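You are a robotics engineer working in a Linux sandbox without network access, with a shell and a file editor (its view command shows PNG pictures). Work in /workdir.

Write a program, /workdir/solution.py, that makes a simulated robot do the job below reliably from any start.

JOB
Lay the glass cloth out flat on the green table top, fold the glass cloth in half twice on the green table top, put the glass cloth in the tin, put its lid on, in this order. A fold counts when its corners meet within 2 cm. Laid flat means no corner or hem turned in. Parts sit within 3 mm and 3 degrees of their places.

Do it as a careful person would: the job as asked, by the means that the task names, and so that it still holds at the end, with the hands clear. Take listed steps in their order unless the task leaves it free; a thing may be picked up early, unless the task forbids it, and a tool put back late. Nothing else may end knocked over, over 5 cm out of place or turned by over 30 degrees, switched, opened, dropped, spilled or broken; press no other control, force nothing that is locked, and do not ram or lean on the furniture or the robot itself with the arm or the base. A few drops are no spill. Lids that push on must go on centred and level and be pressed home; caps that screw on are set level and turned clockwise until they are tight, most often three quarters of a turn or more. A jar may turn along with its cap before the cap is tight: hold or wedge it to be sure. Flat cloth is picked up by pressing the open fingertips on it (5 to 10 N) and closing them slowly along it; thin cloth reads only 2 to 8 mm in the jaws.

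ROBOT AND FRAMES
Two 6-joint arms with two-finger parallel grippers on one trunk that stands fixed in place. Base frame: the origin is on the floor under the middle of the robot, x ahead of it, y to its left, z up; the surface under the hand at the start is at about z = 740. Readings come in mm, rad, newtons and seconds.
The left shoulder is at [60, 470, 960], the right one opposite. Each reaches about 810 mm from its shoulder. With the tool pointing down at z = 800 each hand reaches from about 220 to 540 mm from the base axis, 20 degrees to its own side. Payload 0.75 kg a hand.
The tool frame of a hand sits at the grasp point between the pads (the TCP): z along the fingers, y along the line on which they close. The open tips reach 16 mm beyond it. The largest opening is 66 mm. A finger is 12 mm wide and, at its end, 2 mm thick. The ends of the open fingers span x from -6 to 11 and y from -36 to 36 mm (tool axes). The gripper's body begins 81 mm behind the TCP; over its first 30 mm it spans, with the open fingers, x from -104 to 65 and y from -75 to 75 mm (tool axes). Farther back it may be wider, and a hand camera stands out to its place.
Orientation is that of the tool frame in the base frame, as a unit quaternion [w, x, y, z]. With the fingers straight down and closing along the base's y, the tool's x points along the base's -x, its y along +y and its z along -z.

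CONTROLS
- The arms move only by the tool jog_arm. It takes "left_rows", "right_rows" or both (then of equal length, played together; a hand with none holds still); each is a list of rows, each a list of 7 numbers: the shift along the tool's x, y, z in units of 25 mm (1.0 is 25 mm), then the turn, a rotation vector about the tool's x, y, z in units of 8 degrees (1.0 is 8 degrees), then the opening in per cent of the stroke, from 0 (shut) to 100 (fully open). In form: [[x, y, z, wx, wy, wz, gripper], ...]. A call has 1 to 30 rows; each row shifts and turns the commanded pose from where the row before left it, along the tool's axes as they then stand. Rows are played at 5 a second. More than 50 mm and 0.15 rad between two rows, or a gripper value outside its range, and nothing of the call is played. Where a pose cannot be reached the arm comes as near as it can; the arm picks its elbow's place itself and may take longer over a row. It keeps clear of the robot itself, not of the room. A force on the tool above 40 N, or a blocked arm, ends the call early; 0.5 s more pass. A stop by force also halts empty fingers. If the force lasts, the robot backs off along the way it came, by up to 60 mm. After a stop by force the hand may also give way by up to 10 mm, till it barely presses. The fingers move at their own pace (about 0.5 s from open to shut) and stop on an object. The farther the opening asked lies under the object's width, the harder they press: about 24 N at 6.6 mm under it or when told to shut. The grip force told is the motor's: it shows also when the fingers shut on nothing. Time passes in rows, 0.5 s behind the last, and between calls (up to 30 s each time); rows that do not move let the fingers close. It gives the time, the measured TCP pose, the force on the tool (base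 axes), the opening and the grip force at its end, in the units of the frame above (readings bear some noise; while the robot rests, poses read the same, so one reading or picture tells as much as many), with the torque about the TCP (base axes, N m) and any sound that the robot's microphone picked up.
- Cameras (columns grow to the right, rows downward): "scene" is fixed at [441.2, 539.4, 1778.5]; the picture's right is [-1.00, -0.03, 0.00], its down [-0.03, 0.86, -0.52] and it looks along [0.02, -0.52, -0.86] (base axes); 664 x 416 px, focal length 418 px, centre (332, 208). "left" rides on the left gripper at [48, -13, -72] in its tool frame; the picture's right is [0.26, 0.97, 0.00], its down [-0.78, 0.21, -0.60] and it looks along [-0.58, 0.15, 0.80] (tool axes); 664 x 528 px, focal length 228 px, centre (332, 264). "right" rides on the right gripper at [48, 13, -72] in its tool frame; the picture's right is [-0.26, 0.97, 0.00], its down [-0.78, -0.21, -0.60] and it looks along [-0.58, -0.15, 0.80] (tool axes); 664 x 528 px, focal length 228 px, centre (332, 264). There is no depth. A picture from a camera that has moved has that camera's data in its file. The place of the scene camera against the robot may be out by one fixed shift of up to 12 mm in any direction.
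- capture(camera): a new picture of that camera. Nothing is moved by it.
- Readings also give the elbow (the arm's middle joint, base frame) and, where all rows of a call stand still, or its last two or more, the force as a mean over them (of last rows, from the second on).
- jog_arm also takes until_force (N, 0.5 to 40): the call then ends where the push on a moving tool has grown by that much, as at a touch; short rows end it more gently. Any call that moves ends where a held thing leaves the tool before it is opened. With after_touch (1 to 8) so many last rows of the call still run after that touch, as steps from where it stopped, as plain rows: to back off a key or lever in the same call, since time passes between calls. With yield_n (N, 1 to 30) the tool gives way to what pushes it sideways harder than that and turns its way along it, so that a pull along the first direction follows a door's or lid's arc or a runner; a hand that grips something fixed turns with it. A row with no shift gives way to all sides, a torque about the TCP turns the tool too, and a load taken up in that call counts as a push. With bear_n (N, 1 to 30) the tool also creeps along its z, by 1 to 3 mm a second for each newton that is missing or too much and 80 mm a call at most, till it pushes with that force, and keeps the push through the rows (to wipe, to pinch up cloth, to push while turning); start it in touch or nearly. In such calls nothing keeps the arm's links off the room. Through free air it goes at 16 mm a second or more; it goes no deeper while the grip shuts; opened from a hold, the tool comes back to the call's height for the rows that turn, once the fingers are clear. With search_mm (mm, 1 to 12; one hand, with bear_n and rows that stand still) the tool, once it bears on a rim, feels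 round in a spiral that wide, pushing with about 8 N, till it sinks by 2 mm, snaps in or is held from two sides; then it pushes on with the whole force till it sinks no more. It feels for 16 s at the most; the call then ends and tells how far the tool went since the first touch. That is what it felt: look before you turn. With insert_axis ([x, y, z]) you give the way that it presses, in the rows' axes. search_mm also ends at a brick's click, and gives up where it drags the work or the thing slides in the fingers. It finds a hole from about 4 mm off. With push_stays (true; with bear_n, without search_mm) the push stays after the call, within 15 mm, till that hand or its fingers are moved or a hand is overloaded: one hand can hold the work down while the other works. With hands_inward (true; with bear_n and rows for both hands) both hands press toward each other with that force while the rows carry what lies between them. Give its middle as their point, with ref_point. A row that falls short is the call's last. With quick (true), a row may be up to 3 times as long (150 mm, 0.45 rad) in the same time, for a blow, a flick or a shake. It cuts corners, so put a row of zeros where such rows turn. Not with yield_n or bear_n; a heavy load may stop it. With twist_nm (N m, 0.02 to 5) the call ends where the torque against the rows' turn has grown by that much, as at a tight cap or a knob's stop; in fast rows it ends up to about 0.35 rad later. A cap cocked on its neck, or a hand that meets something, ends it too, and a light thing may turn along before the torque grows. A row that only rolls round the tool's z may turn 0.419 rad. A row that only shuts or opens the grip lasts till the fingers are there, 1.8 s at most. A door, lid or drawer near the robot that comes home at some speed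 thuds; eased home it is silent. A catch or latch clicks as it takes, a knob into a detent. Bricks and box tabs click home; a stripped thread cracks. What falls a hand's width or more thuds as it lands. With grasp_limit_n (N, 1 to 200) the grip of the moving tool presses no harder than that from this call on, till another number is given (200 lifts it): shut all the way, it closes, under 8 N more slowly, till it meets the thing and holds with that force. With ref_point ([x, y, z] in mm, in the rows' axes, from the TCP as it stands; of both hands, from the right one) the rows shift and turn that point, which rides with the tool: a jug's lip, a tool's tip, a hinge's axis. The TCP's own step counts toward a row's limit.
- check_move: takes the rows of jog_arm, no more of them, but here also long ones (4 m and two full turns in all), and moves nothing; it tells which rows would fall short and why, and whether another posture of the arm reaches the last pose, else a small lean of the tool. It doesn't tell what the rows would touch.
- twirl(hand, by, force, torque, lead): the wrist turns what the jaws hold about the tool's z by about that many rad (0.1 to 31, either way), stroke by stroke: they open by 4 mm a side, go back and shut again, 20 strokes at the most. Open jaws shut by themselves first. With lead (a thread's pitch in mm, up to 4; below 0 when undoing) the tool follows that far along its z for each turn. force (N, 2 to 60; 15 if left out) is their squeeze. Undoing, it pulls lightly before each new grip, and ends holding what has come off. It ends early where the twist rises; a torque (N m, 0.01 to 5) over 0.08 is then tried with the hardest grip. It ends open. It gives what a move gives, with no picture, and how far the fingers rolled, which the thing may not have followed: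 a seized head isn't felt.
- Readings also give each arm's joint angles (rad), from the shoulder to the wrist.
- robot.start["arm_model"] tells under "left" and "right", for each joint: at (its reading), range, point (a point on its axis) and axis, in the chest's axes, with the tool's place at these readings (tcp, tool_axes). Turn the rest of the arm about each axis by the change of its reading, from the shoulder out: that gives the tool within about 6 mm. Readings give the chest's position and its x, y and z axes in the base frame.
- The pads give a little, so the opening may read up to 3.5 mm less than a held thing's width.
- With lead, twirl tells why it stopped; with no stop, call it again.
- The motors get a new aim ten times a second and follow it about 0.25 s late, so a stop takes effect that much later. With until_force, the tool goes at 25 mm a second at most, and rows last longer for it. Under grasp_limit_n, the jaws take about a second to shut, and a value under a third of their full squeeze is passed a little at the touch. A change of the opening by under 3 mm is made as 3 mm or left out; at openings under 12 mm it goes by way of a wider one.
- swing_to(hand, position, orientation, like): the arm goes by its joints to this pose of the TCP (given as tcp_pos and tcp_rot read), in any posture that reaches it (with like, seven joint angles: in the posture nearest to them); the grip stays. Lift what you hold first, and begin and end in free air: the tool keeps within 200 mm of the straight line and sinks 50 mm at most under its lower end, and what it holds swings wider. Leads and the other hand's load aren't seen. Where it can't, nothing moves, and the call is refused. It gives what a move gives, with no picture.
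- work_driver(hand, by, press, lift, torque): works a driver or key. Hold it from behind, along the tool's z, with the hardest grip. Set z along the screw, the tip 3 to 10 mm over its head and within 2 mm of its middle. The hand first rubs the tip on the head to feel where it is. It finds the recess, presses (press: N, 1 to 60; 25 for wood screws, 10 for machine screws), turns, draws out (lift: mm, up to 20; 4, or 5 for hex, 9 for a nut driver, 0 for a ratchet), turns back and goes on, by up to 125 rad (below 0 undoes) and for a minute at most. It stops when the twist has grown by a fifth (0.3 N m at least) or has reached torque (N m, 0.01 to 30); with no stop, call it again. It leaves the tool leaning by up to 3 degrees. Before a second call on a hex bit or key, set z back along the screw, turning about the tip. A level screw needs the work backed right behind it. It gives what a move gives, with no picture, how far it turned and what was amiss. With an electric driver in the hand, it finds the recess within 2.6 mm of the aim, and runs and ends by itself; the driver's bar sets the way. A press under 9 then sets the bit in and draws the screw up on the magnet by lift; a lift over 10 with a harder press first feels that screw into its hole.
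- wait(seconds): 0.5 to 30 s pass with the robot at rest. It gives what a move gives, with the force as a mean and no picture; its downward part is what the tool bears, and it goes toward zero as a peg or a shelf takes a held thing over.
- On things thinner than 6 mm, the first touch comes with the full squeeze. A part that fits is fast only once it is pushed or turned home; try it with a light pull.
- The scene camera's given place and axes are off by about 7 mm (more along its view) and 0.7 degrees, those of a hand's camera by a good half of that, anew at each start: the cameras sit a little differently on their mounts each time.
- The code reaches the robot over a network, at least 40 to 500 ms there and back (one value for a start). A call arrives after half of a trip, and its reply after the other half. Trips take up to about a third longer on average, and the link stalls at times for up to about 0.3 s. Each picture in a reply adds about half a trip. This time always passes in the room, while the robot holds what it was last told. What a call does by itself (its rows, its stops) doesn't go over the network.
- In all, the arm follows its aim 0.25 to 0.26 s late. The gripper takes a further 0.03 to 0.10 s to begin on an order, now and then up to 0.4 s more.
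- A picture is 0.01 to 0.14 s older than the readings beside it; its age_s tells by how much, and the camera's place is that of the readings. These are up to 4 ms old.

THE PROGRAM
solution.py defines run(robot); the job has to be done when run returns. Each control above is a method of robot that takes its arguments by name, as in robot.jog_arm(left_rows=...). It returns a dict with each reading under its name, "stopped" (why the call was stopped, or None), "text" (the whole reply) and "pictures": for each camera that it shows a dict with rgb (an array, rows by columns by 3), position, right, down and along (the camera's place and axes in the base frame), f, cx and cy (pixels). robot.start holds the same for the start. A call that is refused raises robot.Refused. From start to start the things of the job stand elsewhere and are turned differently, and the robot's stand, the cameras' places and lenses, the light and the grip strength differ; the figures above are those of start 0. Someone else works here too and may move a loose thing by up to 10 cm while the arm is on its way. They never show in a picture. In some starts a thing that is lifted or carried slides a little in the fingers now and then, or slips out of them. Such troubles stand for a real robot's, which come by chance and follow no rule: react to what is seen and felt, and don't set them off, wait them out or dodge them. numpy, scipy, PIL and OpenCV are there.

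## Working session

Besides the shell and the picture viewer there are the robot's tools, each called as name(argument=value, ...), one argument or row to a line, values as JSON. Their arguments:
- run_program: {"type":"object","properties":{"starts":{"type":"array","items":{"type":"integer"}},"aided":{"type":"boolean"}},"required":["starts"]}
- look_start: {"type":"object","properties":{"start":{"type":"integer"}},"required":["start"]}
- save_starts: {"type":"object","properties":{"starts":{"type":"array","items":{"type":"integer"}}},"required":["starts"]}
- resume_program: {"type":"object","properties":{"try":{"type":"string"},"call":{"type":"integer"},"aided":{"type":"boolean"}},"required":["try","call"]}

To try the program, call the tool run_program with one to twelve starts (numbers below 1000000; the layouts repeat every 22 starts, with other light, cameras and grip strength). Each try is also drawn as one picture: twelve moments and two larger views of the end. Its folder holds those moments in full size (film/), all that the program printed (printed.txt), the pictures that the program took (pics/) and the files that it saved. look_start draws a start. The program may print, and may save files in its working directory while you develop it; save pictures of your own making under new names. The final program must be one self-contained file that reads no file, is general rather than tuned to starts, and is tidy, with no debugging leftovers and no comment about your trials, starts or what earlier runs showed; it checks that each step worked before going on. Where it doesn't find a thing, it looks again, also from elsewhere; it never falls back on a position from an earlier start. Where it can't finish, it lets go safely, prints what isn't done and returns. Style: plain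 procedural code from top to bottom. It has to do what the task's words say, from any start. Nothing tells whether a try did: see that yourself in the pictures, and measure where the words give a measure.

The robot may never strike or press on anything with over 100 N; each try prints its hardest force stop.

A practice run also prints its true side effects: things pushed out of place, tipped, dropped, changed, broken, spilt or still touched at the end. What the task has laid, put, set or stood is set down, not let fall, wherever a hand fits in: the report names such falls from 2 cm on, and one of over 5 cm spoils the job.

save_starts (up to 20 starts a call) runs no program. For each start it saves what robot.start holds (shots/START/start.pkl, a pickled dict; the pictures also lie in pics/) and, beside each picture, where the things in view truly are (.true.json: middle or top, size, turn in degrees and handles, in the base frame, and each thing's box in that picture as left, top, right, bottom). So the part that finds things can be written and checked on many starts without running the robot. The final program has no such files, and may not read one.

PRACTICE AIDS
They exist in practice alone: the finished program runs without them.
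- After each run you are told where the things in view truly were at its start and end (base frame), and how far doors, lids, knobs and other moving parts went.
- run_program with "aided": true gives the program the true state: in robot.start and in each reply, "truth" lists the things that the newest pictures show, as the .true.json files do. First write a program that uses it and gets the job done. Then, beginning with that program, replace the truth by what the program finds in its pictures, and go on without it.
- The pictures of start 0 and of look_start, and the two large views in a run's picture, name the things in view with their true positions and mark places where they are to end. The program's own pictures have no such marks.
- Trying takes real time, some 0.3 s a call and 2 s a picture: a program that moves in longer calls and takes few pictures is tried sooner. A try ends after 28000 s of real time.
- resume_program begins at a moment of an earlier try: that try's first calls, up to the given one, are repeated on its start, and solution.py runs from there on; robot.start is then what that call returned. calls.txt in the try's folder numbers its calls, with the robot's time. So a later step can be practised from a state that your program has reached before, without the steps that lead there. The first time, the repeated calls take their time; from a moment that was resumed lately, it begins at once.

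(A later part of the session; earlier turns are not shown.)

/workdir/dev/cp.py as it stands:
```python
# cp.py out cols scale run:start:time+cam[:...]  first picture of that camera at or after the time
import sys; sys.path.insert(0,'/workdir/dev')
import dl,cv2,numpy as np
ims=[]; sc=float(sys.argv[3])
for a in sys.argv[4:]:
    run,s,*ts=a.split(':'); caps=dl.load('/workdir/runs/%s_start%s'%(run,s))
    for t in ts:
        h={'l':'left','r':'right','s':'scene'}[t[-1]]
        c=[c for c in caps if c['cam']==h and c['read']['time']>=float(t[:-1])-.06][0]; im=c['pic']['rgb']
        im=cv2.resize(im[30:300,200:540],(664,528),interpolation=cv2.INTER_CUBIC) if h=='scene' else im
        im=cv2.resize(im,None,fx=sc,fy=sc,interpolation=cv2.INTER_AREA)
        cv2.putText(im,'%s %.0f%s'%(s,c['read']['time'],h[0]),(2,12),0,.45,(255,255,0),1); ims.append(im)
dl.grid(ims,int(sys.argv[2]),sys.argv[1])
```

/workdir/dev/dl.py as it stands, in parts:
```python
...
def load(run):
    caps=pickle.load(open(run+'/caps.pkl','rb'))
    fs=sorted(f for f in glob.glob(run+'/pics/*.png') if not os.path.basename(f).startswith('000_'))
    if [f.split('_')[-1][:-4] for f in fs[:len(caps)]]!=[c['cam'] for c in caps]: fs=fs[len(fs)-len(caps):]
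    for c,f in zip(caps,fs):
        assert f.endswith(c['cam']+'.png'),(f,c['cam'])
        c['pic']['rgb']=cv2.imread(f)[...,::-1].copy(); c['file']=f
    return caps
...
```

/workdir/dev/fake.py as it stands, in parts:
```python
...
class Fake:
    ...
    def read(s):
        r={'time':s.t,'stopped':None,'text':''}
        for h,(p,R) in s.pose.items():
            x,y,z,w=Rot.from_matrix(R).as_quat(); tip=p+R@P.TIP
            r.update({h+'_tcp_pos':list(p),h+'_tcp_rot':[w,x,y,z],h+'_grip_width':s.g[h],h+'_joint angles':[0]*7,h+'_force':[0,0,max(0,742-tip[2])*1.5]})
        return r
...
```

View /workdir/view/a.png

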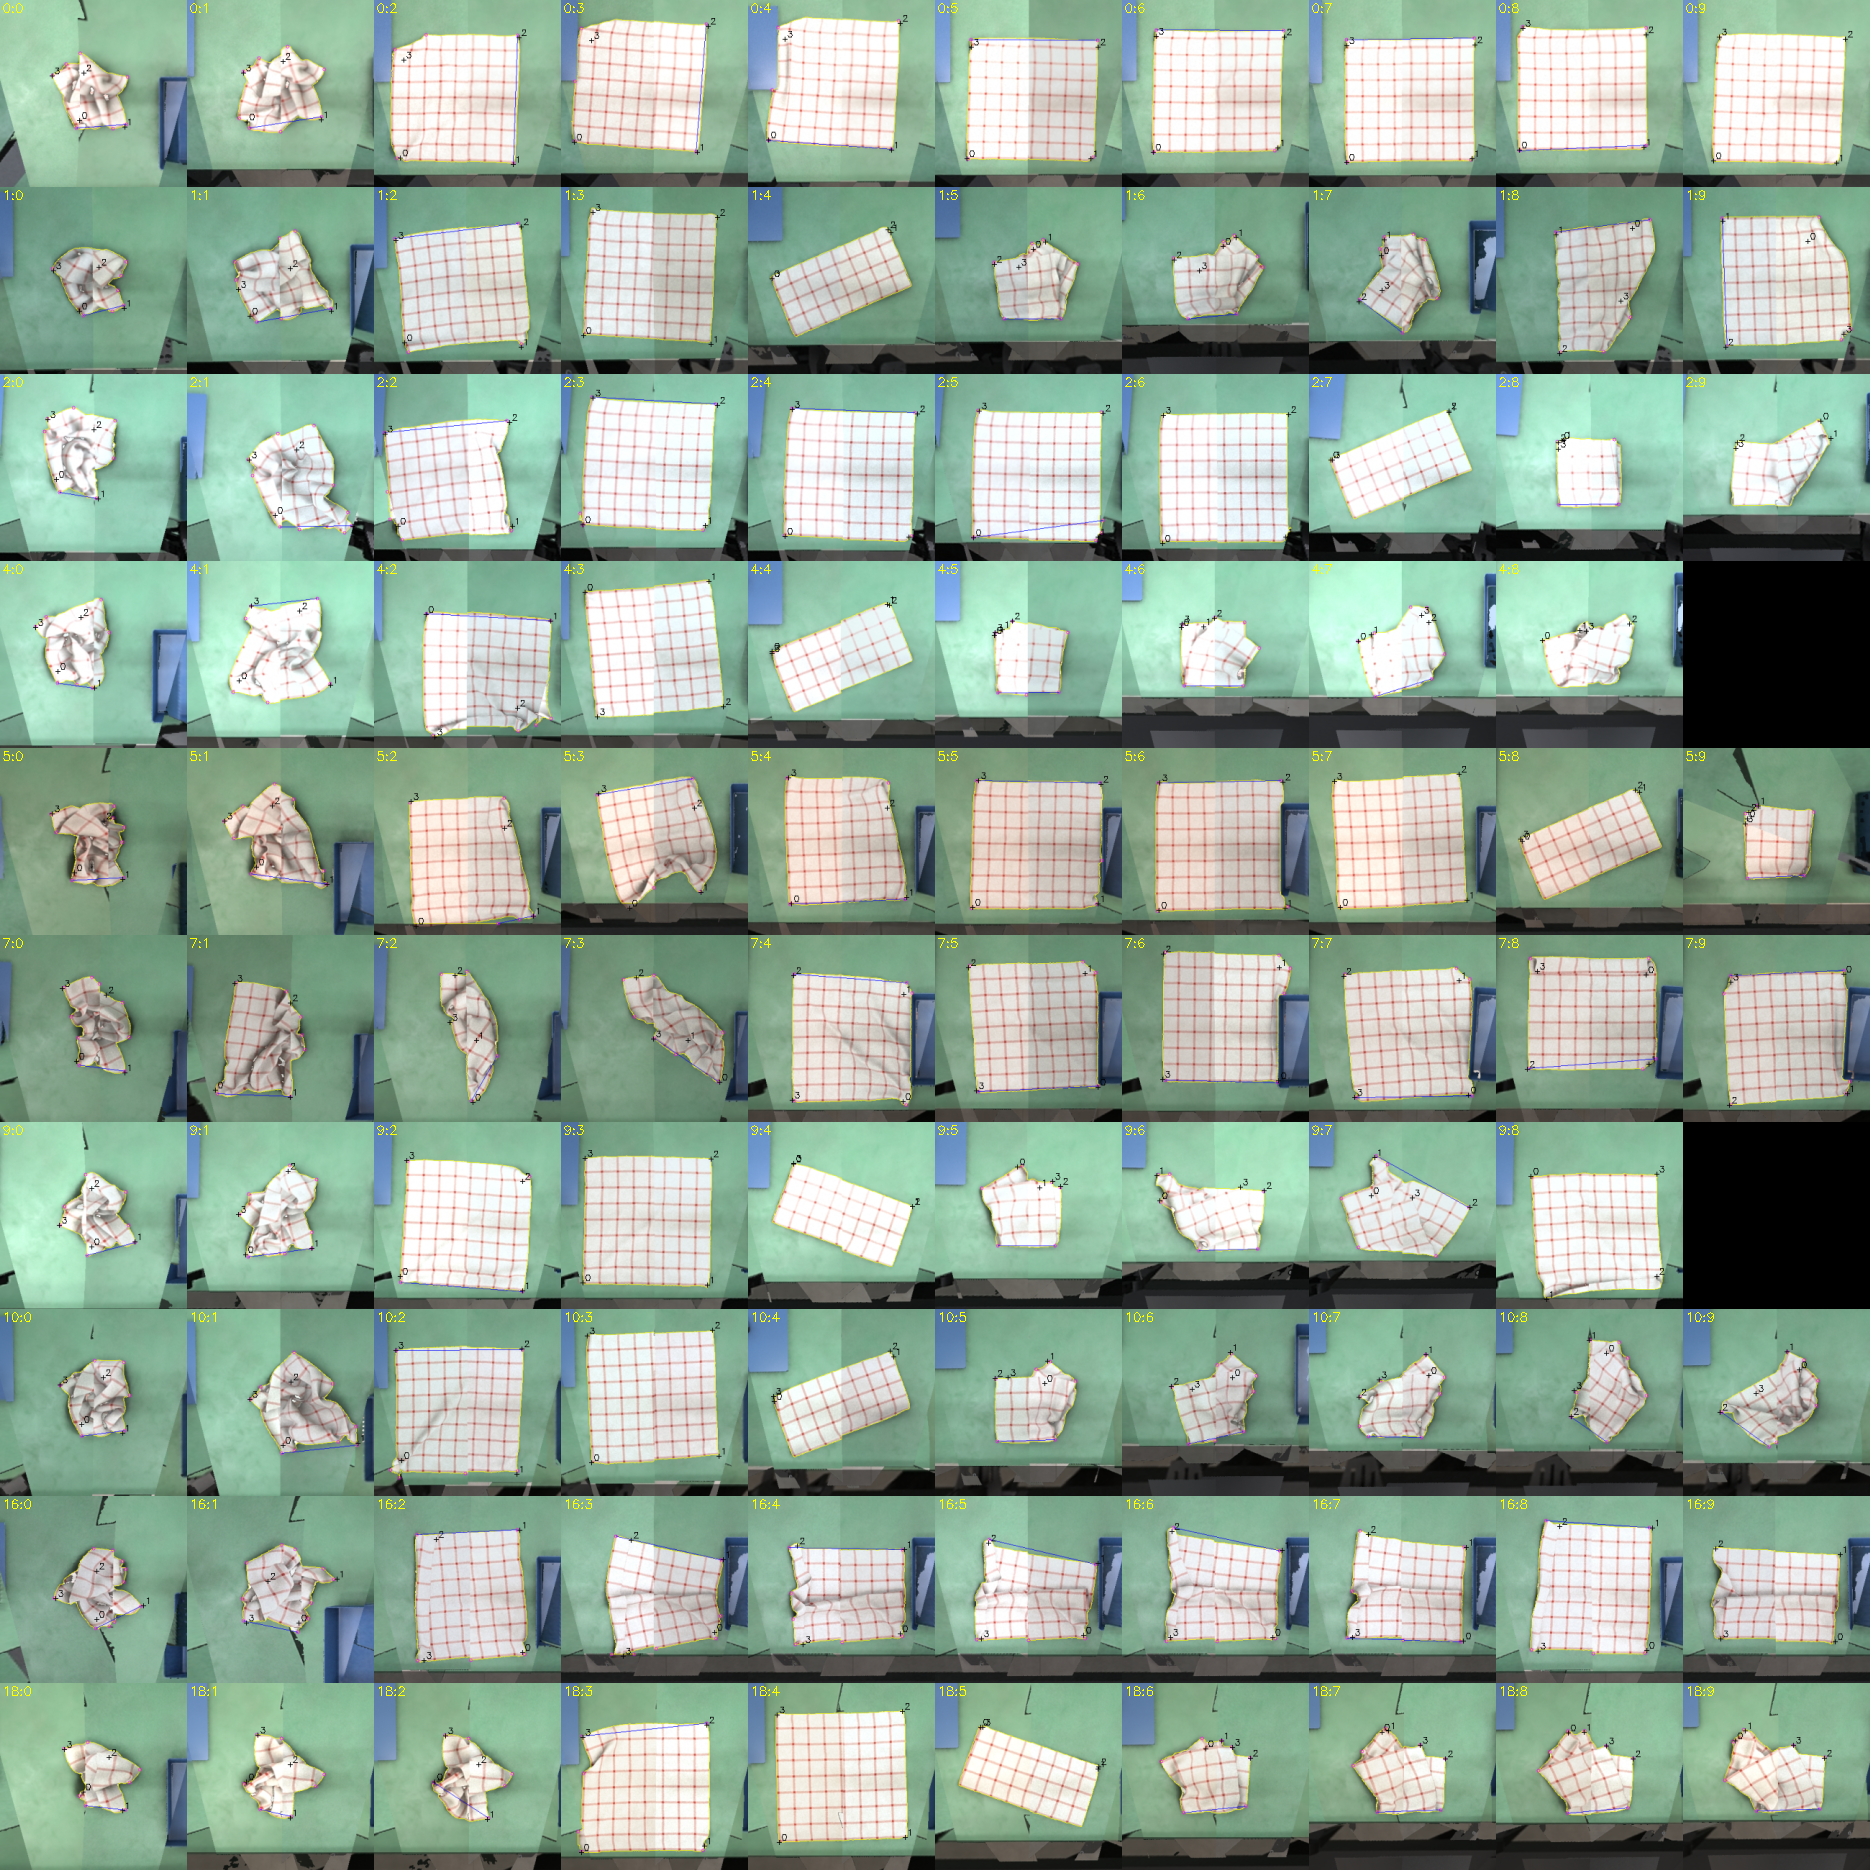

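```bash
cd /workdir; for s in 0 13; do echo == $s; awk '/ROUND 2 /{f=1} f' runs/040_start$s/log.txt | grep -E 'TRUE (survey|NOW|PAD|INTIN|TIN)|closed|lifted|pressed|folded|LID|in tin' | cut -c1-150; done; python3 dev/cp.py a 4 0.7 040:0:504.1l:504.1r:515r:520r:525.4r:540r 040:13:297l:297r:310r:319.1r:330r; python3 - <<'E'
import pickle
c=pickle.load(open('/workdir/runs/040_start0/caps.pkl','rb'))
for x in c[::-1]:
    t=[t for t in x['truth'] or [] if t['name']=='glass cloth']
    if t: print(t); break
E
```

```text
== 0
480.8 TRUE NOW open 0.25 top 762.0 ((455 -124 747) (450 -125 747) (448 -130 741) (459 -115 748))
480.8 folded? ([182.0 178.9 186.0 184.7] [8.2 7.8 12.4 4.7] [1.65 1.50 5.9 1.00])
480.8 folded? ([178.9 186.0 184.7 182.0] [7.8 12.4 4.7 8.2] [1.50 5.9 1.00 1.65])
494.2 pressed right=([0.14 0.05 4.5] 4.8)
495.6 pressed right=([0.29 0.06 4.2] 12.4)
504.1 TRUE survey open 0.25 top 762.0 ((495 -130 747) (495 -135 748) (500 -137 741) (485 -126 749))
504.1 TRUE NOW open 0.25 top 762.0 ((495 -130 747) (495 -135 748) (500 -137 741) (485 -126 749))
504.1 folded? ([184.0 171.6 183.3 176.9] [3.2 7.3 7.2 4.9] [1.36 2.60 3.4 1.88])
504.1 folded? ([184.0 171.6 183.3 176.9] [3.2 7.3 7.2 4.9] [1.36 2.60 3.4 1.88])
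518.2 pressed right=([2.11 1.77 3.4] 2.45)
519.6 pressed right=([2.56 2.15 2.95] 10.5)
523.8 closed right=([3.6 2.06 3.1] 9.1)
525.4 lifted (4.2)
525.4 TRUE PADTAKEN open 0.24 top 775.0 ((491 -141 748) (491 -146 748) (497 -148 742) (459 -152 749))
530.4 TRUE INTIN open 0.23 top 785.0 ((492 -412 755) (491 -411 754) (497 -410 748) (454 -421 753))
540.5 TRUE TIN open 0.26 top 775.0 ((492 -412 755) (491 -410 754) (497 -409 749) (454 -421 753))
540.5 in tin 98.3 0.24
593.1 LID ([0.13 0.26 0.38] 40.4)
== 13
273.8 TRUE NOW open 0.26 top 772.0 ((448 -132 750) (444 -134 750) (430 -151 741) (432 -144 744))
273.8 folded? ([178.5 183.0 181.7 179.8] [6.5 13.2 14.1 6.7] [4.4 1.66 6.5 1.71])
273.8 folded? ([183.0 181.7 179.8 178.5] [13.2 14.1 6.7 6.5] [1.66 6.5 1.71 4.4])
286.9 pressed right=([1.14 -1.85 4.7] 4.8)
288.3 pressed right=([1.48 -1.47 4.2] 12.4)
297.0 TRUE survey open 0.26 top 771.0 ((464 -70 751) (466 -74 750) (488 -82 741) (479 -81 744))
297.0 TRUE NOW open 0.26 top 771.0 ((464 -70 751) (466 -74 750) (488 -82 741) (479 -81 744))
297.0 folded? ([186.7 177.3 186.6 177.7] [11.6 5.9 15.1 10.5] [3.3 1.71 4.8 3.1])
297.0 folded? ([186.7 177.3 186.6 177.7] [11.6 5.9 15.1 10.5] [3.3 1.71 4.8 3.1])
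311.6 pressed right=([2.41 1.58 4.0] 2.56)
313.0 pressed right=([2.64 1.38 3.3] 11.9)
317.5 closed right=([3.3 0.63 3.7] 6.4)
319.1 lifted (5.4)
319.1 TRUE PADTAKEN open 0.24 top 777.0 ((457 -80 751) (460 -84 751) (482 -91 741) (458 -100 749))
324.4 TRUE INTIN open 0.25 top 782.0 ((455 -344 755) (460 -345 755) (484 -329 745) (449 -358 752))
330.0 TRUE TIN open 0.26 top 780.0 ((455 -343 755) (460 -345 755) (483 -328 745) (450 -357 752))
330.0 in tin 99.1 0.25
384.1 LID ([-0.50 -0.38 0.21] 40.4)
[{'name': 'glass cloth', 'centre': [406.0, -494.0, 750.0], 'corners': [[320.0, -578.0, 751.0], [486.0, -585.0, 745.0], [497.0, -409.0, 749.0], [319.0, -404.0, 746.0]], 'top_z': 775.0, 'own_corners': [[492.0, -412.0, 755.0], [491.0, -410.0, 754.0], [497.0, -409.0, 749.0], [454.0, -421.0, 753.0]], 'lies_open': 0.26}]
```

View /workdir/view/a.png

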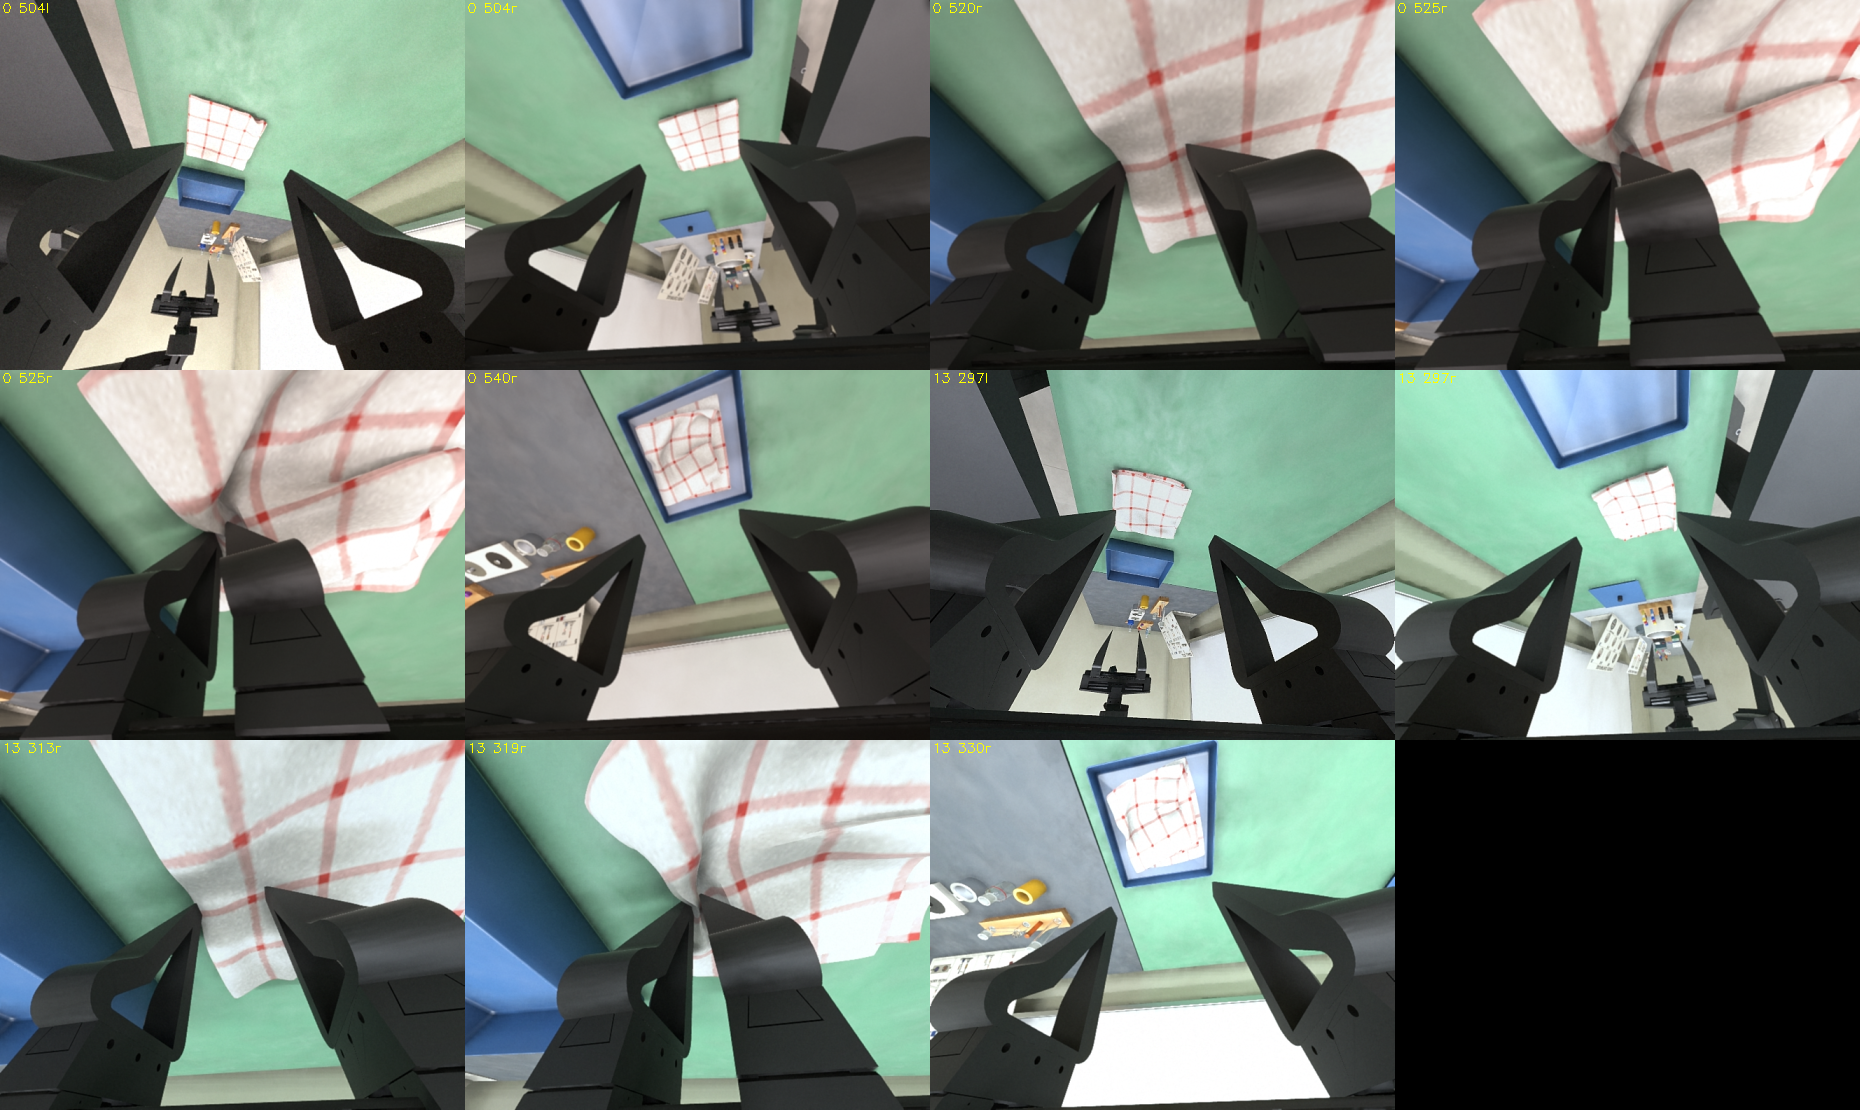

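```bash
cd /workdir; python3 - <<'E'
import sys; sys.path.insert(0,'dev'); import dl
for s in (0,13,2):
    print(s,[(round(c['read']['time'],1),c['cam'][0]) for c in dl.load('/workdir/runs/040_start%d'%s) if c['cam']!='scene' and c['read']['time']>{0:470,13:260,2:450}[s]][:16])
E
python3 dev/cp.py a 3 0.95 040:0:512r:480.8l:480.8r 040:13:305r:273.8l 040:2:490r
```

```text
0 [(480.8, 'l'), (480.8, 'r'), (484.7, 'r'), (504.1, 'l'), (504.1, 'r'), (508.0, 'r'), (513.2, 'r'), (519.6, 'r'), (525.4, 'r'), (540.5, 'r'), (540.5, 'r'), (546.9, 'l'), (560.7, 'l'), (566.1, 'r'), (569.1, 'r'), (572.4, 'r')]
13 [(273.8, 'l'), (273.8, 'r'), (277.6, 'r'), (297.0, 'l'), (297.0, 'r'), (300.8, 'r'), (306.2, 'r'), (313.0, 'r'), (319.1, 'r'), (330.0, 'r'), (330.0, 'r'), (336.8, 'l'), (351.0, 'l'), (356.8, 'r'), (359.9, 'r'), (363.1, 'r')]
2 [(471.8, 'l'), (471.8, 'r'), (479.4, 'l'), (479.4, 'r'), (486.2, 'l'), (486.2, 'r'), (521.5, 'l'), (521.5, 'r'), (524.8, 'l'), (524.8, 'r')]
```

View /workdir/view/a.png

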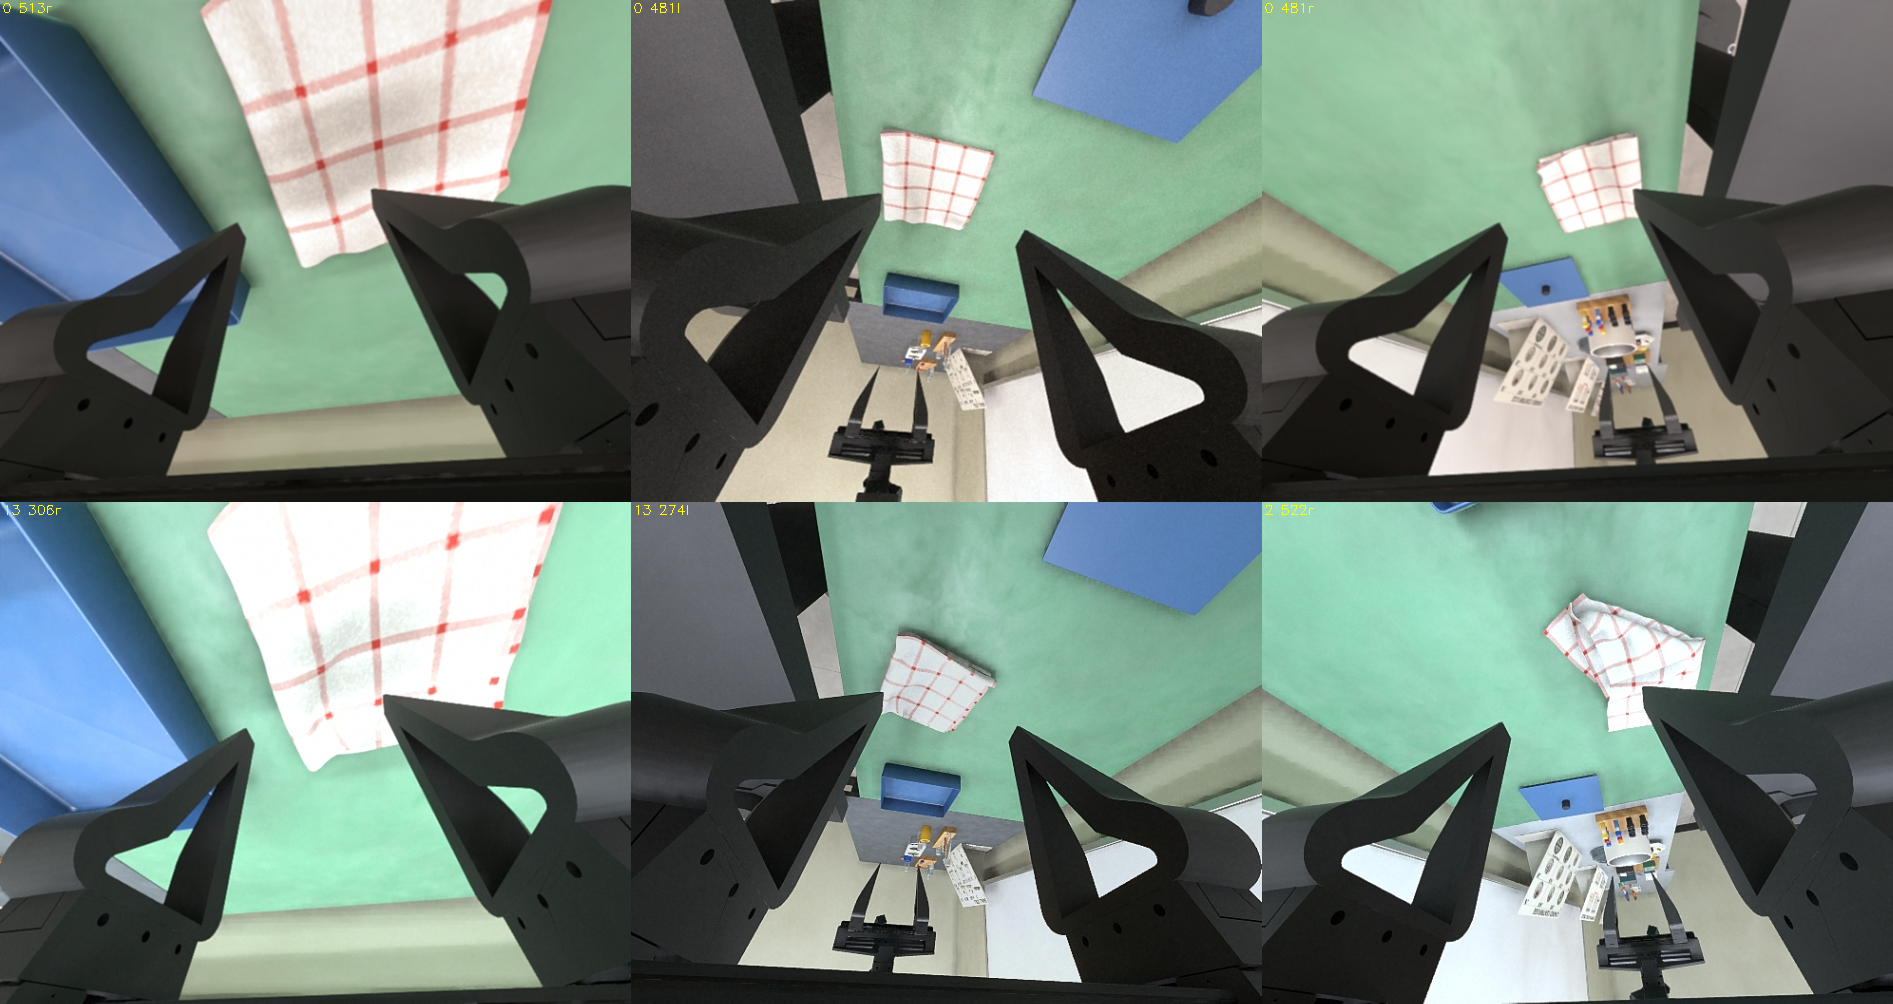

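```bash
cd /workdir; for s in 0 2 5 4 13; do echo == $s; awk '/ROUND 1 /{f=1} /ROUND 2 /{f=0} f' runs/040_start$s/log.txt | grep -E -B2 'TRUE (HANG|LAID)' | grep -v '^--' | cut -c1-125; done
```

```text
== 0
457.9   . l [600.8 19.8 932.1] lag [-4.2 -2.24 -2.85] hd -91 tl 39 ro 24 F [-8.6 5.4 -0.70] g 4.2 w1491
457.9   . r [602.4 -111.2 933.1] lag [-2.60 0.79 -1.94] hd -90 tl -9 ro 25 F [-8.8 -6.3 -2.20] g 4.2 w1491
457.9 TRUE HANG open 0.06 top 957.0 ((611 -125 785) (601 -122 788) (585 -127 783) (620 -123 796))
462.9   . l [309.1 17.1 756.3] lag [4.1 -4.8 7.3] hd -91 tl 36 ro 3 F [0.00 -1.10 2.40] g 4.6 w1517
462.9   . r [315.4 -111.1 754.2] lag [10.4 0.87 5.2] hd -92 tl -5 ro 3 F [0.50 2.10 4.3] g 4.6 w1517
462.9 TRUE LAID open 0.23 top 781.0 ((454 -126 747) (449 -125 747) (446 -132 741) (457 -116 746))
466.8   . l [600.3 17.9 931.1] lag [-4.7 -4.1 -3.9] hd -92 tl 39 ro 24 F [-10.2 5.4 -1.90] g 4.2 w1543
466.8   . r [602.3 -111.1 932.8] lag [-2.71 0.86 -2.20] hd -91 tl -9 ro 25 F [-8.9 -5.5 -1.90] g 4.2 w1543
466.8 TRUE HANG open 0.05 top 958.0 ((603 -126 784) (603 -125 787) (599 -130 783) (611 -123 794))
471.6   . l [312.4 17.1 757.8] lag [7.4 -4.9 8.8] hd -91 tl 36 ro 3 F [2.10 -1.00 3.9] g 3.4 w1575
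471.6   . r [315.6 -110.1 755.1] lag [10.6 1.87 6.1] hd -92 tl -5 ro 3 F [2.00 1.60 5.3] g 4.6 w1575
471.6 TRUE LAID open 0.22 top 782.0 ((454 -126 747) (448 -126 747) (446 -131 741) (457 -116 746))
== 2
437.6   . l [601.5 108.6 935.7] lag [-3.5 -1.82 0.73] hd 94 tl -12 ro -25 F [-7.7 6.0 -1.80] g 3.6 w1442
437.6   . r [602.1 -22.3 932.8] lag [-2.94 -1.87 -2.18] hd 95 tl 33 ro -34 F [-7.8 -5.2 -1.00] g 4.1 w1442
437.6 TRUE HANG open 0.06 top 960.0 ((599 123 776) (614 117 783) (632 134 794) (584 131 795))
443.8   . l [312.1 110.1 755.5] lag [7.1 -0.34 6.5] hd 95 tl -10 ro -3 F [0.80 -1.00 1.40] g 3.6 w1474
443.8   . r [310.1 -16.2 757.6] lag [5.1 4.2 8.6] hd 95 tl 36 ro -2 F [2.00 2.60 2.60] g 4.2 w1474
443.8 TRUE LAID open 0.23 top 783.0 ((459 125 741) (460 123 742) (454 136 744) (436 136 742))
448.2   . l [602.9 111.2 935.5] lag [-2.14 0.77 0.52] hd 95 tl -12 ro -24 F [-7.1 5.6 -1.70] g 3.6 w1498
448.2   . r [601.4 -22.5 932.0] lag [-3.6 -2.08 -3.0] hd 96 tl 33 ro -34 F [-8.3 -5.5 -0.90] g 3.9 w1498
448.2 TRUE HANG open 0.07 top 960.0 ((602 126 776) (619 115 780) (639 135 795) (590 135 795))
454.5   . l [312.4 109.4 755.0] lag [7.4 -1.01 6.0] hd 96 tl -11 ro -3 F [1.50 -1.10 2.30] g 3.6 w1537
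454.5   . r [309.9 -16.6 757.3] lag [4.9 3.7 8.3] hd 97 tl 36 ro -2 F [1.40 1.30 2.20] g 4.2 w1537
454.5 TRUE LAID open 0.23 top 782.0 ((461 123 741) (464 117 741) (455 135 744) (439 133 741))
== 5
409.1   . l [601.1 114.5 938.7] lag [-3.9 -0.33 -3.3] hd 90 tl -16 ro -24 F [-7.5 4.2 -0.90] g 4.1 w1342
409.1   . r [604.5 -22.5 937.3] lag [-0.52 2.31 -4.7] hd 90 tl 39 ro -24 F [-7.9 -5.1 -0.30] g 4.4 w1342
409.1 TRUE HANG open 0.07 top 952.0 ((608 131 790) (630 101 763) (625 129 780) (607 132 794))
413.9   . l [309.9 109.9 755.9] lag [4.9 -4.9 6.9] hd 91 tl -17 ro -3 F [1.20 -1.40 4.7] g 4.1 w1374
413.9   . r [312.4 -19.3 755.4] lag [7.4 5.6 6.4] hd 90 tl 31 ro -2 F [1.20 1.10 3.4] g 4.6 w1374
413.9 TRUE LAID open 0.25 top 774.0 ((449 131 743) (485 104 741) (469 128 741) (434 137 742))
417.7   . l [600.0 113.3 937.4] lag [-5.0 -1.49 -4.6] hd 91 tl -16 ro -24 F [-7.0 5.8 -0.70] g 3.9 w1392
417.7   . r [602.9 -23.7 938.1] lag [-2.05 1.12 -3.9] hd 91 tl 39 ro -24 F [-8.5 -5.4 -1.30] g 4.1 w1392
417.7 TRUE HANG open 0.07 top 953.0 ((610 132 789) (630 100 762) (623 126 778) (607 133 792))
422.5   . l [311.0 109.7 756.2] lag [6.0 -5.2 7.2] hd 91 tl -16 ro -2 F [1.20 -0.80 3.9] g 3.9 w1416
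422.5   . r [310.6 -20.0 756.5] lag [5.6 4.9 7.5] hd 90 tl 31 ro -2 F [0.70 0.60 2.10] g 4.4 w1416
422.5 TRUE LAID open 0.26 top 774.0 ((451 130 744) (486 100 741) (470 124 741) (436 134 742))
== 4
331.6   . l [599.4 110.7 919.8] lag [-5.6 -3.6 -2.24] hd 93 tl -7 ro -24 F [-7.2 5.9 -2.70] g 4.2 w1168
331.6   . r [606.2 -27.1 919.7] lag [1.17 -2.76 -2.25] hd 93 tl 38 ro -25 F [-8.1 -5.3 0.10] g 4.9 w1168
331.6 TRUE HANG open 0.07 top 945.0 ((576 127 772) (618 107 773) (610 78 744) (585 120 769))
338.8   . l [312.8 112.1 755.9] lag [7.8 -2.16 6.9] hd 95 tl -6 ro -3 F [1.10 0.30 4.8] g 4.5 w1210
338.8   . r [315.1 -24.2 753.1] lag [10.1 0.11 4.1] hd 94 tl 35 ro -3 F [1.00 0.90 1.70] g 4.9 w1210
338.8 TRUE LAID open 0.24 top 781.0 ((445 138 745) (456 118 748) (482 86 748) (453 133 741))
343.6   . l [600.5 113.9 918.7] lag [-4.5 -0.36 -3.3] hd 94 tl -7 ro -24 F [-7.6 5.8 -0.70] g 4.2 w1239
343.6   . r [604.3 -24.7 919.6] lag [-0.69 -0.43 -2.45] hd 95 tl 37 ro -25 F [-8.9 -4.9 -1.30] g 4.9 w1239
343.6 TRUE HANG open 0.07 top 944.0 ((588 128 769) (623 108 772) (624 79 746) (592 120 768))
350.7   . l [311.2 112.5 754.9] lag [6.2 -1.76 5.9] hd 95 tl -6 ro -3 F [0.90 -0.70 3.2] g 4.2 w1274
350.7   . r [315.5 -24.4 752.5] lag [10.5 -0.09 3.5] hd 94 tl 35 ro -3 F [1.10 0.70 2.40] g 4.9 w1274
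350.7 TRUE LAID open 0.24 top 779.0 ((440 141 743) (454 121 748) (479 92 743) (448 138 741))
== 13
250.2   . l [604.8 24.4 917.4] lag [-0.25 3.0 1.40] hd -92 tl 39 ro 25 F [-8.7 5.3 -0.70] g 2.60 w960
250.2   . r [605.2 -112.1 915.8] lag [0.19 -0.66 -0.22] hd -93 tl -6 ro 25 F [-8.1 -5.3 -1.20] g 3.2 w960
250.2 TRUE HANG open 0.08 top 952.0 ((629 -124 784) (624 -128 785) (611 -149 797) (625 -136 801))
255.3   . l [319.2 18.4 758.9] lag [14.2 -3.0 9.9] hd -92 tl 36 ro 3 F [1.60 -0.30 5.3] g 2.60 w988
255.3   . r [311.8 -112.0 754.3] lag [6.8 -0.54 5.3] hd -93 tl -5 ro 3 F [0.80 0.70 1.50] g 3.0 w988
255.3 TRUE LAID open 0.23 top 794.0 ((440 -134 749) (438 -135 748) (423 -153 741) (424 -144 743))
259.2   . l [602.7 23.0 914.6] lag [-2.28 1.58 -1.36] hd -93 tl 39 ro 24 F [-8.1 4.7 0.30] g 2.60 w1010
259.2   . r [602.0 -112.2 913.9] lag [-2.96 -0.78 -2.09] hd -93 tl -6 ro 25 F [-8.7 -4.9 -1.30] g 3.0 w1010
259.2 TRUE HANG open 0.08 top 949.0 ((626 -125 781) (626 -130 784) (613 -150 795) (619 -137 800))
264.2   . l [315.3 17.2 759.7] lag [10.3 -4.3 10.7] hd -92 tl 36 ro 3 F [2.00 -1.40 4.0] g 2.60 w1037
264.2   . r [312.7 -111.2 753.3] lag [7.7 0.24 4.3] hd -93 tl -5 ro 3 F [0.50 1.10 2.80] g 3.0 w1037
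264.2 TRUE LAID open 0.23 top 793.0 ((444 -129 751) (440 -131 750) (426 -149 741) (425 -141 744))
```

```bash
cd /workdir; cat > dev/f2.py <<'E'
import re,sys,glob,numpy as np
def cs(l): return np.array([[int(v) for v in m.split()] for m in re.findall(r'\((-?\d+ -?\d+ -?\d+)\)',l)],float)
for run in sys.argv[1:]:
  for d in sorted(glob.glob('/workdir/runs/%s_start*'%run),key=lambda d:int(d.split('start')[1])):
    L=open(d+'/log.txt').read().split('\n'); op=[l for l in L if 'SETUP' in l]
    for i,l in enumerate(L):
        if 'ROUND 1 ' in l:
            c=cs(next(x for x in L[i:] if 'TRUE NOW' in x)); rest=[]
            for x in L[i+1:]:
                if 'ROUND' in x: break
                rest.append(x)
            cl=[x for x in rest if ' closed ' in x]; li=[x for x in rest if ' lifted ' in x]
            if not cl: continue
            prs=sorted([(np.linalg.norm(c[a]-c[b]),a,b) for a in range(4) for b in range(a)])[:2]
            e=[(c[a]+c[b])/2 for _,a,b in prs]; u=(e[0]-e[1])[:2]; u/=np.linalg.norm(u); u*=np.sign(u[1]); v=np.array([u[1],-u[0]])
            out=[]
            for _,a,b in prs:
                if c[a][2]>c[b][2]: a,b=b,a
                dd=(c[a]-c[b])[:2]; out.append('%d%d al%+3.0f out%+3.0f'%(a,b,dd@u,dd@v))
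            w=re.findall(r'\] ([\d.]+)\)',cl[0]); w2=re.findall(r'[\d.]+',li[0].split('lifted')[1])
            k=0 if u[0]<0 else 1
            F=[re.findall(r'\] (-?[\d.]+)\)',x) for x in rest[:rest.index(cl[0])] if ' pressed ' in x]
            st=[x.split()[2] for x in rest[:rest.index(cl[0])] if ' stripe ' in x]
            print(d.split('/')[-1],op[0].split('SETUP')[1][:12],out,'open %s>%s crease %s>%s'%(w[k],w2[k],w[1-k],w2[1-k]),'F',F[-1],'st',st[2:])
E
python3 dev/f2.py 039 040
```

```text
Traceback (most recent call last):
  File "/workdir/dev/f2.py", line 20, in <module>
    w=re.findall(r'\] ([\d.]+)\)',cl[0]); w2=re.findall(r'[\d.]+',li[0].split('lifted')[1])
                                                                  ~~^^^
IndexError: list index out of range
```

```bash
cd /workdir; sed -i 's/if not cl: continue/if not cl or not li: continue/' dev/f2.py; python3 dev/f2.py 040; python3 dev/f2.py 039
```

```text
040_start0  (2 66.0 0.0 ['03 al +1 out +7', '12 al +2 out -8'] open 4.6>4.6 crease 4.9>4.2 F ['5.8', '9.4'] st ['-1.50', '-2.50']
040_start1  (2 52.0 0.0 ['12 al -3 out-10', '03 al +1 out -1'] open 5.1>2.30 crease 4.9>4.6 F ['5.7'] st ['3.00', '2.00', '-1.50']
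040_start2  (2 66.0 0.0 ['12 al +1 out -3', '03 al +4 out -0'] open 5.0>3.8 crease 4.3>4.3 F ['15.8', '11.6'] st ['2.00', '1.00']
040_start4  (2 66.0 0.0 ['21 al -5 out -5', '30 al +1 out -5'] open 9.4>9.1 crease 3.5>3.5 F ['5.2'] st ['2.50', '3.00', '2.50']
040_start5  (2 52.0 0.0 ['03 al +1 out -6', '12 al -7 out -9'] open 4.6>4.6 crease 7.8>4.6 F ['5.2'] st ['2.00', '3.5', '2.00']
040_start9  (2 52.0 0.0 ['12 al +0 out +0', '03 al -0 out -1'] open 3.6>3.6 crease 7.7>6.7 F ['11.2', '16.4'] st ['-2.50', '-2.50']
040_start10  (2 66.0 0.0 ['03 al +3 out-14', '21 al +3 out+17'] open 4.8>4.4 crease 5.5>2.60 F ['10.7', '8.0'] st ['2.00', '2.00']
040_start13  (2 52.0 0.0 ['03 al +1 out -4', '12 al -2 out -5'] open 7.0>4.3 crease 3.2>3.0 F ['8.8'] st ['-0.50', '3.5', '1.50']
040_start18  (2 52.0 0.0 ['03 al +6 out -2', '12 al +1 out -4'] open 4.2>2.40 crease 4.6>4.6 F ['9.6', '15.1'] st ['-2.50', '-0.50']
```

```bash
cd /workdir; sed -n '/^172.3 PAIRS HANG/,/^211.6 ROUND/p' runs/040_start3/log.txt | cut -c1-200 | head -70; echo; sed -n '/^430.3 ROUND/,/^444.4 ROUND/p' runs/040_start5/log.txt | cut -c1-200 | head -30
```

```text
172.3 PAIRS HANG (5 26)
172.3 grips (2.30 1.70)
175.8 LOST stopped in row 8 (right hand): the held thing left the tool; the commanded pose is now the measured one ((left [479.9 255.3 884.9] [259.3 191.3 762.3]) (right [531.3 -74.4 886.0] [384.4 -11
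175.8   . l [485.8 257.0 873.6] lag [0.00 0.00 0.00] hd -81 tl -1 ro 23 F [-0.50 -0.50 0.10] g 2.30 w543
175.8   . r [536.2 -76.0 875.0] lag [0.00 0.00 0.00] hd 100 tl -2 ro -24 F [-6.1 -5.1 -0.40] g 0.00 w543
175.8 TRUE LAID open 0.33 top 885.0 ((564 319 756) (631 -26 741) (640 -22 744) (567 324 761))
175.8 PAIRS LAID (8 10)
175.8 TRUE HANG open 0.33 top 885.0 ((564 319 756) (631 -26 741) (640 -22 744) (567 324 761))
175.8 PAIRS HANG (8 10)
175.8 grips (2.30 0.00)
175.8 TRUE LAID open 0.33 top 885.0 ((564 319 756) (631 -26 741) (640 -22 744) (567 324 761))
175.8 PAIRS LAID (8 10)
175.8 SLIPPED left=([485.8 257.0 873.6] 2.30) right=([536.2 -76.0 875.0] 0.00)
177.4   . r [538.5 -135.0 929.4] lag [2.33 1.00 -5.6] hd 100 tl -2 ro -24 F [5.8 4.3 0.30] g 65.8 w555
179.6   . l [378.5 173.5 763.0] lag [2.52 3.8 2.99] hd -81 tl -0 ro 0 F [-3.3 3.9 1.60] g 2.30 w566
180.4   . l [378.5 173.0 747.2] lag [2.49 3.3 3.2] hd -81 tl -0 ro 0 F [-3.9 3.6 1.80] g 2.30 w569
182.2   . l [378.3 172.2 746.9] lag [2.34 2.50 2.86] hd -81 tl 0 ro 0 F [0.40 -0.80 1.30] g 42.3 w576
183.6   . l [375.2 175.1 820.7] lag [-0.82 5.4 -9.3] hd -81 tl -1 ro -0 F [0.00 -0.30 -3.3] g 42.3 w578
186.1   . l [521.1 302.1 1014.6] lag [-2.64 0.57 0.19] hd -90 tl 15 ro -0 F [-6.8 1.00 -2.40] g 66.1 w582
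186.1   . r [522.4 -125.9 998.7] lag [-1.31 -0.82 2.86] hd 90 tl 27 ro -1 F [-7.2 -4.0 -2.40] g 65.8 w582
187.7 TRUE survey open 0.37 top 776.0 ((474 285 752) (641 -14 741) (649 -8 744) (471 286 756))
187.7 ROUND 1 3 area 0.39
187.7 TRUE NOW open 0.37 top 776.0 ((474 285 752) (641 -14 741) (649 -8 744) (471 286 756))
187.7 PAIRS NOW (5 10)
187.7 STATE r4
187.7 folded? ([220.3 300.4 84.6 347.5] [25.2 10.5 -0.01 24.0] [1.43 18.6 3.3 17.9])
187.7 flat? False
187.7 options ((-68.6 [352.9 151.7] [383.6 97.0]) (-61.5 [471.2 295.0] [352.9 151.7]) (-52.6 [352.9 151.7] [412.0 88.5]))
187.7 pull left [383.6 97.0] [361.0 -31.0]
191.5   . r [149.6 -201.8 925.1] lag [-0.36 -1.85 -4.9] hd 70 tl -1 ro -0 F [2.10 3.9 -0.60] g 65.8 w591
195.3   . l [388.6 115.8 811.3] lag [0.34 3.7 -3.7] hd 17 tl -0 ro 1 F [1.20 -0.20 1.70] g 66.1 w595
195.3 corner left [383.6 97.0] ()
199.4   . l [506.3 306.8 1004.8] lag [-3.5 0.40 -9.6] hd -90 tl 15 ro -2 F [-3.5 0.20 -1.10] g 66.1 w601
199.4   . r [507.0 -107.8 989.5] lag [-2.87 -1.19 -12.1] hd 90 tl 23 ro 1 F [-9.0 -5.1 -2.40] g 65.8 w601
199.4 TRUE survey open 0.37 top 776.0 ((474 285 752) (641 -14 741) (649 -8 744) (471 286 756))
199.4 ROUND 0 4 area 0.38
199.4 TRUE NOW open 0.37 top 776.0 ((474 285 752) (641 -14 741) (649 -8 744) (471 286 756))
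199.4 PAIRS NOW (5 10)
199.4 STATE r5
199.4 flat? False
199.4 options ((-67.4 [472.4 299.8] [354.3 152.1]) (-49.7 [354.3 152.1] [394.8 91.5]) (-31.7 [472.4 299.8] [394.8 91.5]))
202.6   . l [469.4 286.6 811.4] lag [-0.62 2.50 -3.6] hd -43 tl -0 ro -0 F [1.80 0.10 1.90] g 66.1 w610
202.6   . r [357.4 111.9 806.1] lag [-3.1 -0.96 -8.9] hd 80 tl 39 ro 0 F [-0.10 0.10 1.10] g 65.8 w610
202.6 corner left [472.4 299.8] place=[475.8 282.2] inward=-86.7 index=391 angles=[111.2 106.2 100.9]
202.6 corner right [354.3 152.1] ()
205.4   . l [507.8 306.7 1000.5] lag [-3.3 0.50 -13.8] hd -90 tl 14 ro -2 F [-4.8 0.20 -2.70] g 66.1 w616
205.4   . r [509.9 -109.7 989.6] lag [-1.19 -2.97 -11.9] hd 90 tl 23 ro 1 F [-9.2 -4.5 -2.20] g 65.8 w616
205.4 TRUE survey open 0.37 top 776.0 ((474 285 752) (641 -14 741) (649 -8 744) (471 286 756))
205.4 ROUND 0 5 area 0.39
205.4 TRUE NOW open 0.37 top 776.0 ((474 285 752) (641 -14 741) (649 -8 744) (471 286 756))
205.4 PAIRS NOW (5 10)
205.4 STATE r6
205.4 flat? False
205.4 options ((-47.6 [472.1 304.5] [353.7 152.0]) (-30.6 [353.7 152.0] [395.1 91.1]) (-29.1 [472.1 304.5] [395.1 91.1]))
208.7   . l [468.8 292.0 811.8] lag [-1.21 3.2 -3.2] hd -42 tl -0 ro -0 F [1.60 -0.20 1.90] g 66.1 w624
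208.7   . r [351.3 115.2 806.7] lag [-1.43 -1.76 -8.3] hd 65 tl 35 ro -0 F [1.00 1.10 1.60] g 65.8 w624
208.7 corner left [472.1 304.5] place=[478.9 281.8] inward=-90.6 index=378 angles=[111.6 107.3 101.4]
208.7 corner right [353.7 152.0] place=[361.8 183.2] inward=-1.51 index=298 angles=[112.4 98.6 79.5]
211.6   . l [508.0 306.3 999.6] lag [-2.93 -0.10 -14.7] hd -90 tl 14 ro -2 F [-4.4 0.40 -2.70] g 66.1 w630
211.6   . r [509.5 -110.2 989.9] lag [-1.45 -3.6 -11.6] hd 90 tl 23 ro 1 F [-8.6 -4.7 -2.10] g 65.8 w630
211.6 TRUE survey open 0.37 top 776.0 ((474 285 752) (641 -14 741) (649 -8 744) (471 286 756))
211.6 ROUND 0 6 area 0.39

430.3 ROUND 2 7 area 0.29
430.3 TRUE NOW open 0.28 top 768.0 ((451 128 744) (486 98 741) (469 123 741) (436 133 741))
430.3 PAIRS NOW (16 19 30 34 46 61)
430.3 STATE r9
430.3 folded? ([174.6 176.5 193.5 210.3] [4.8 7.6 -1.54 22.9] [2.97 2.51 7.4 2.91])
430.3 folded? ([210.3 174.6 176.5 193.5] [22.9 4.8 7.6 -1.54] [2.91 2.97 2.51 7.4])
430.3 flat? False
430.3 options ((-49.4 [283.8 126.4] [291.5 -31.9]) (21.2 [464.5 132.5] [283.8 126.4]) (22.0 [283.8 126.4] [464.5 132.5]))
430.3 crowded ((2 0.00) (3 0.00) (3 9.4) (2 12.8) (1 19.4))
434.3 LOST None ((left [325.1 187.2 925.0] [286.7 118.8 829.9])) (left hand out of reach, approached as far as the arm can: row 2 (row 2: joint 6 at its end (1 is at the shoulder); short by 4.0 mm and
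434.3   . l [329.8 178.4 912.0] lag [0.00 0.00 0.00] hd 140 tl -10 ro 12 F [1.70 -2.50 -0.80] g 66.0 w1448
435.2 LOST None ((left [325.7 187.4 925.3] [286.7 118.8 829.9])) (left hand out of reach, approached as far as the arm can: row 2 (row 2: joint 6 at its end (1 is at the shoulder); short by 5.0 mm and
435.2   . l [330.5 178.6 912.3] lag [0.00 0.00 0.00] hd 141 tl -10 ro 12 F [1.80 -1.00 -1.10] g 66.0 w1449
436.2 LOST None ((left [329.0 188.1 926.2] [382.7 230.1 1029.1]) (right [334.4 -94.8 942.5] [384.7 -140.9 1032.5])) (left hand out of reach, approached as far as the arm can: row 2 (row 2: joint 6 at 
436.2   . l [334.0 179.2 913.4] lag [0.00 0.00 0.00] hd 141 tl -10 ro 12 F [4.0 -3.7 -0.50] g 66.0 w1450
436.2   . r [334.4 -94.6 924.5] lag [0.00 0.00 0.00] hd 91 tl 23 ro -0 F [-0.30 0.60 -2.50] g 65.5 w1450
437.2 LOST None ((left [329.4 189.2 926.9] [382.7 230.1 1029.1]) (right [337.0 -97.5 947.7] [384.7 -140.9 1032.5])) (left hand out of reach, approached as far as the arm can: row 2 (row 2: joint 6 at 
437.2   . l [334.3 180.3 914.1] lag [0.00 0.00 0.00] hd 142 tl -10 ro 13 F [2.70 -2.10 -0.30] g 66.0 w1452
437.2   . r [336.8 -97.4 929.7] lag [0.00 0.00 0.00] hd 91 tl 23 ro 0 F [-0.30 0.20 -2.00] g 65.5 w1452
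437.2 TRUE survey open 0.28 top 768.0 ((451 128 744) (486 98 741) (469 123 741) (436 133 741))
437.2 ROUND 0 8 area 0.29
437.2 TRUE NOW open 0.28 top 768.0 ((451 128 744) (486 98 741) (469 123 741) (436 133 741))
437.2 PAIRS NOW (16 19 30 34 46 61)
437.2 STATE r10
437.2 flat? False
437.2 options ((-47.3 [282.6 125.9] [291.7 -33.0]) (35.6 [282.6 125.9] [488.8 100.1]) (36.1 [464.5 132.5] [282.6 125.9]))
437.2 crowded ((2 0.00) (2 1.00) (3 0.00) (3 1.00) (1 8.0))
441.3 LOST None ((left [330.6 190.0 927.1] [285.7 118.3 829.9])) (left hand out of reach, approached as far as the arm can: row 2 (row 2: joint 6 at its end (1 is at the shoulder); short by 4.0 mm and
441.3   . l [335.6 181.1 914.3] lag [0.00 0.00 0.00] hd 143 tl -10 ro 13 F [2.00 -2.30 -0.50] g 66.0 w1462
442.3 LOST None ((left [330.9 190.4 926.2] [285.7 118.3 829.9])) (left hand out of reach, approached as far as the arm can: row 2 (row 2: joint 6 at its end (1 is at the shoulder); short by 4.0 mm and
```

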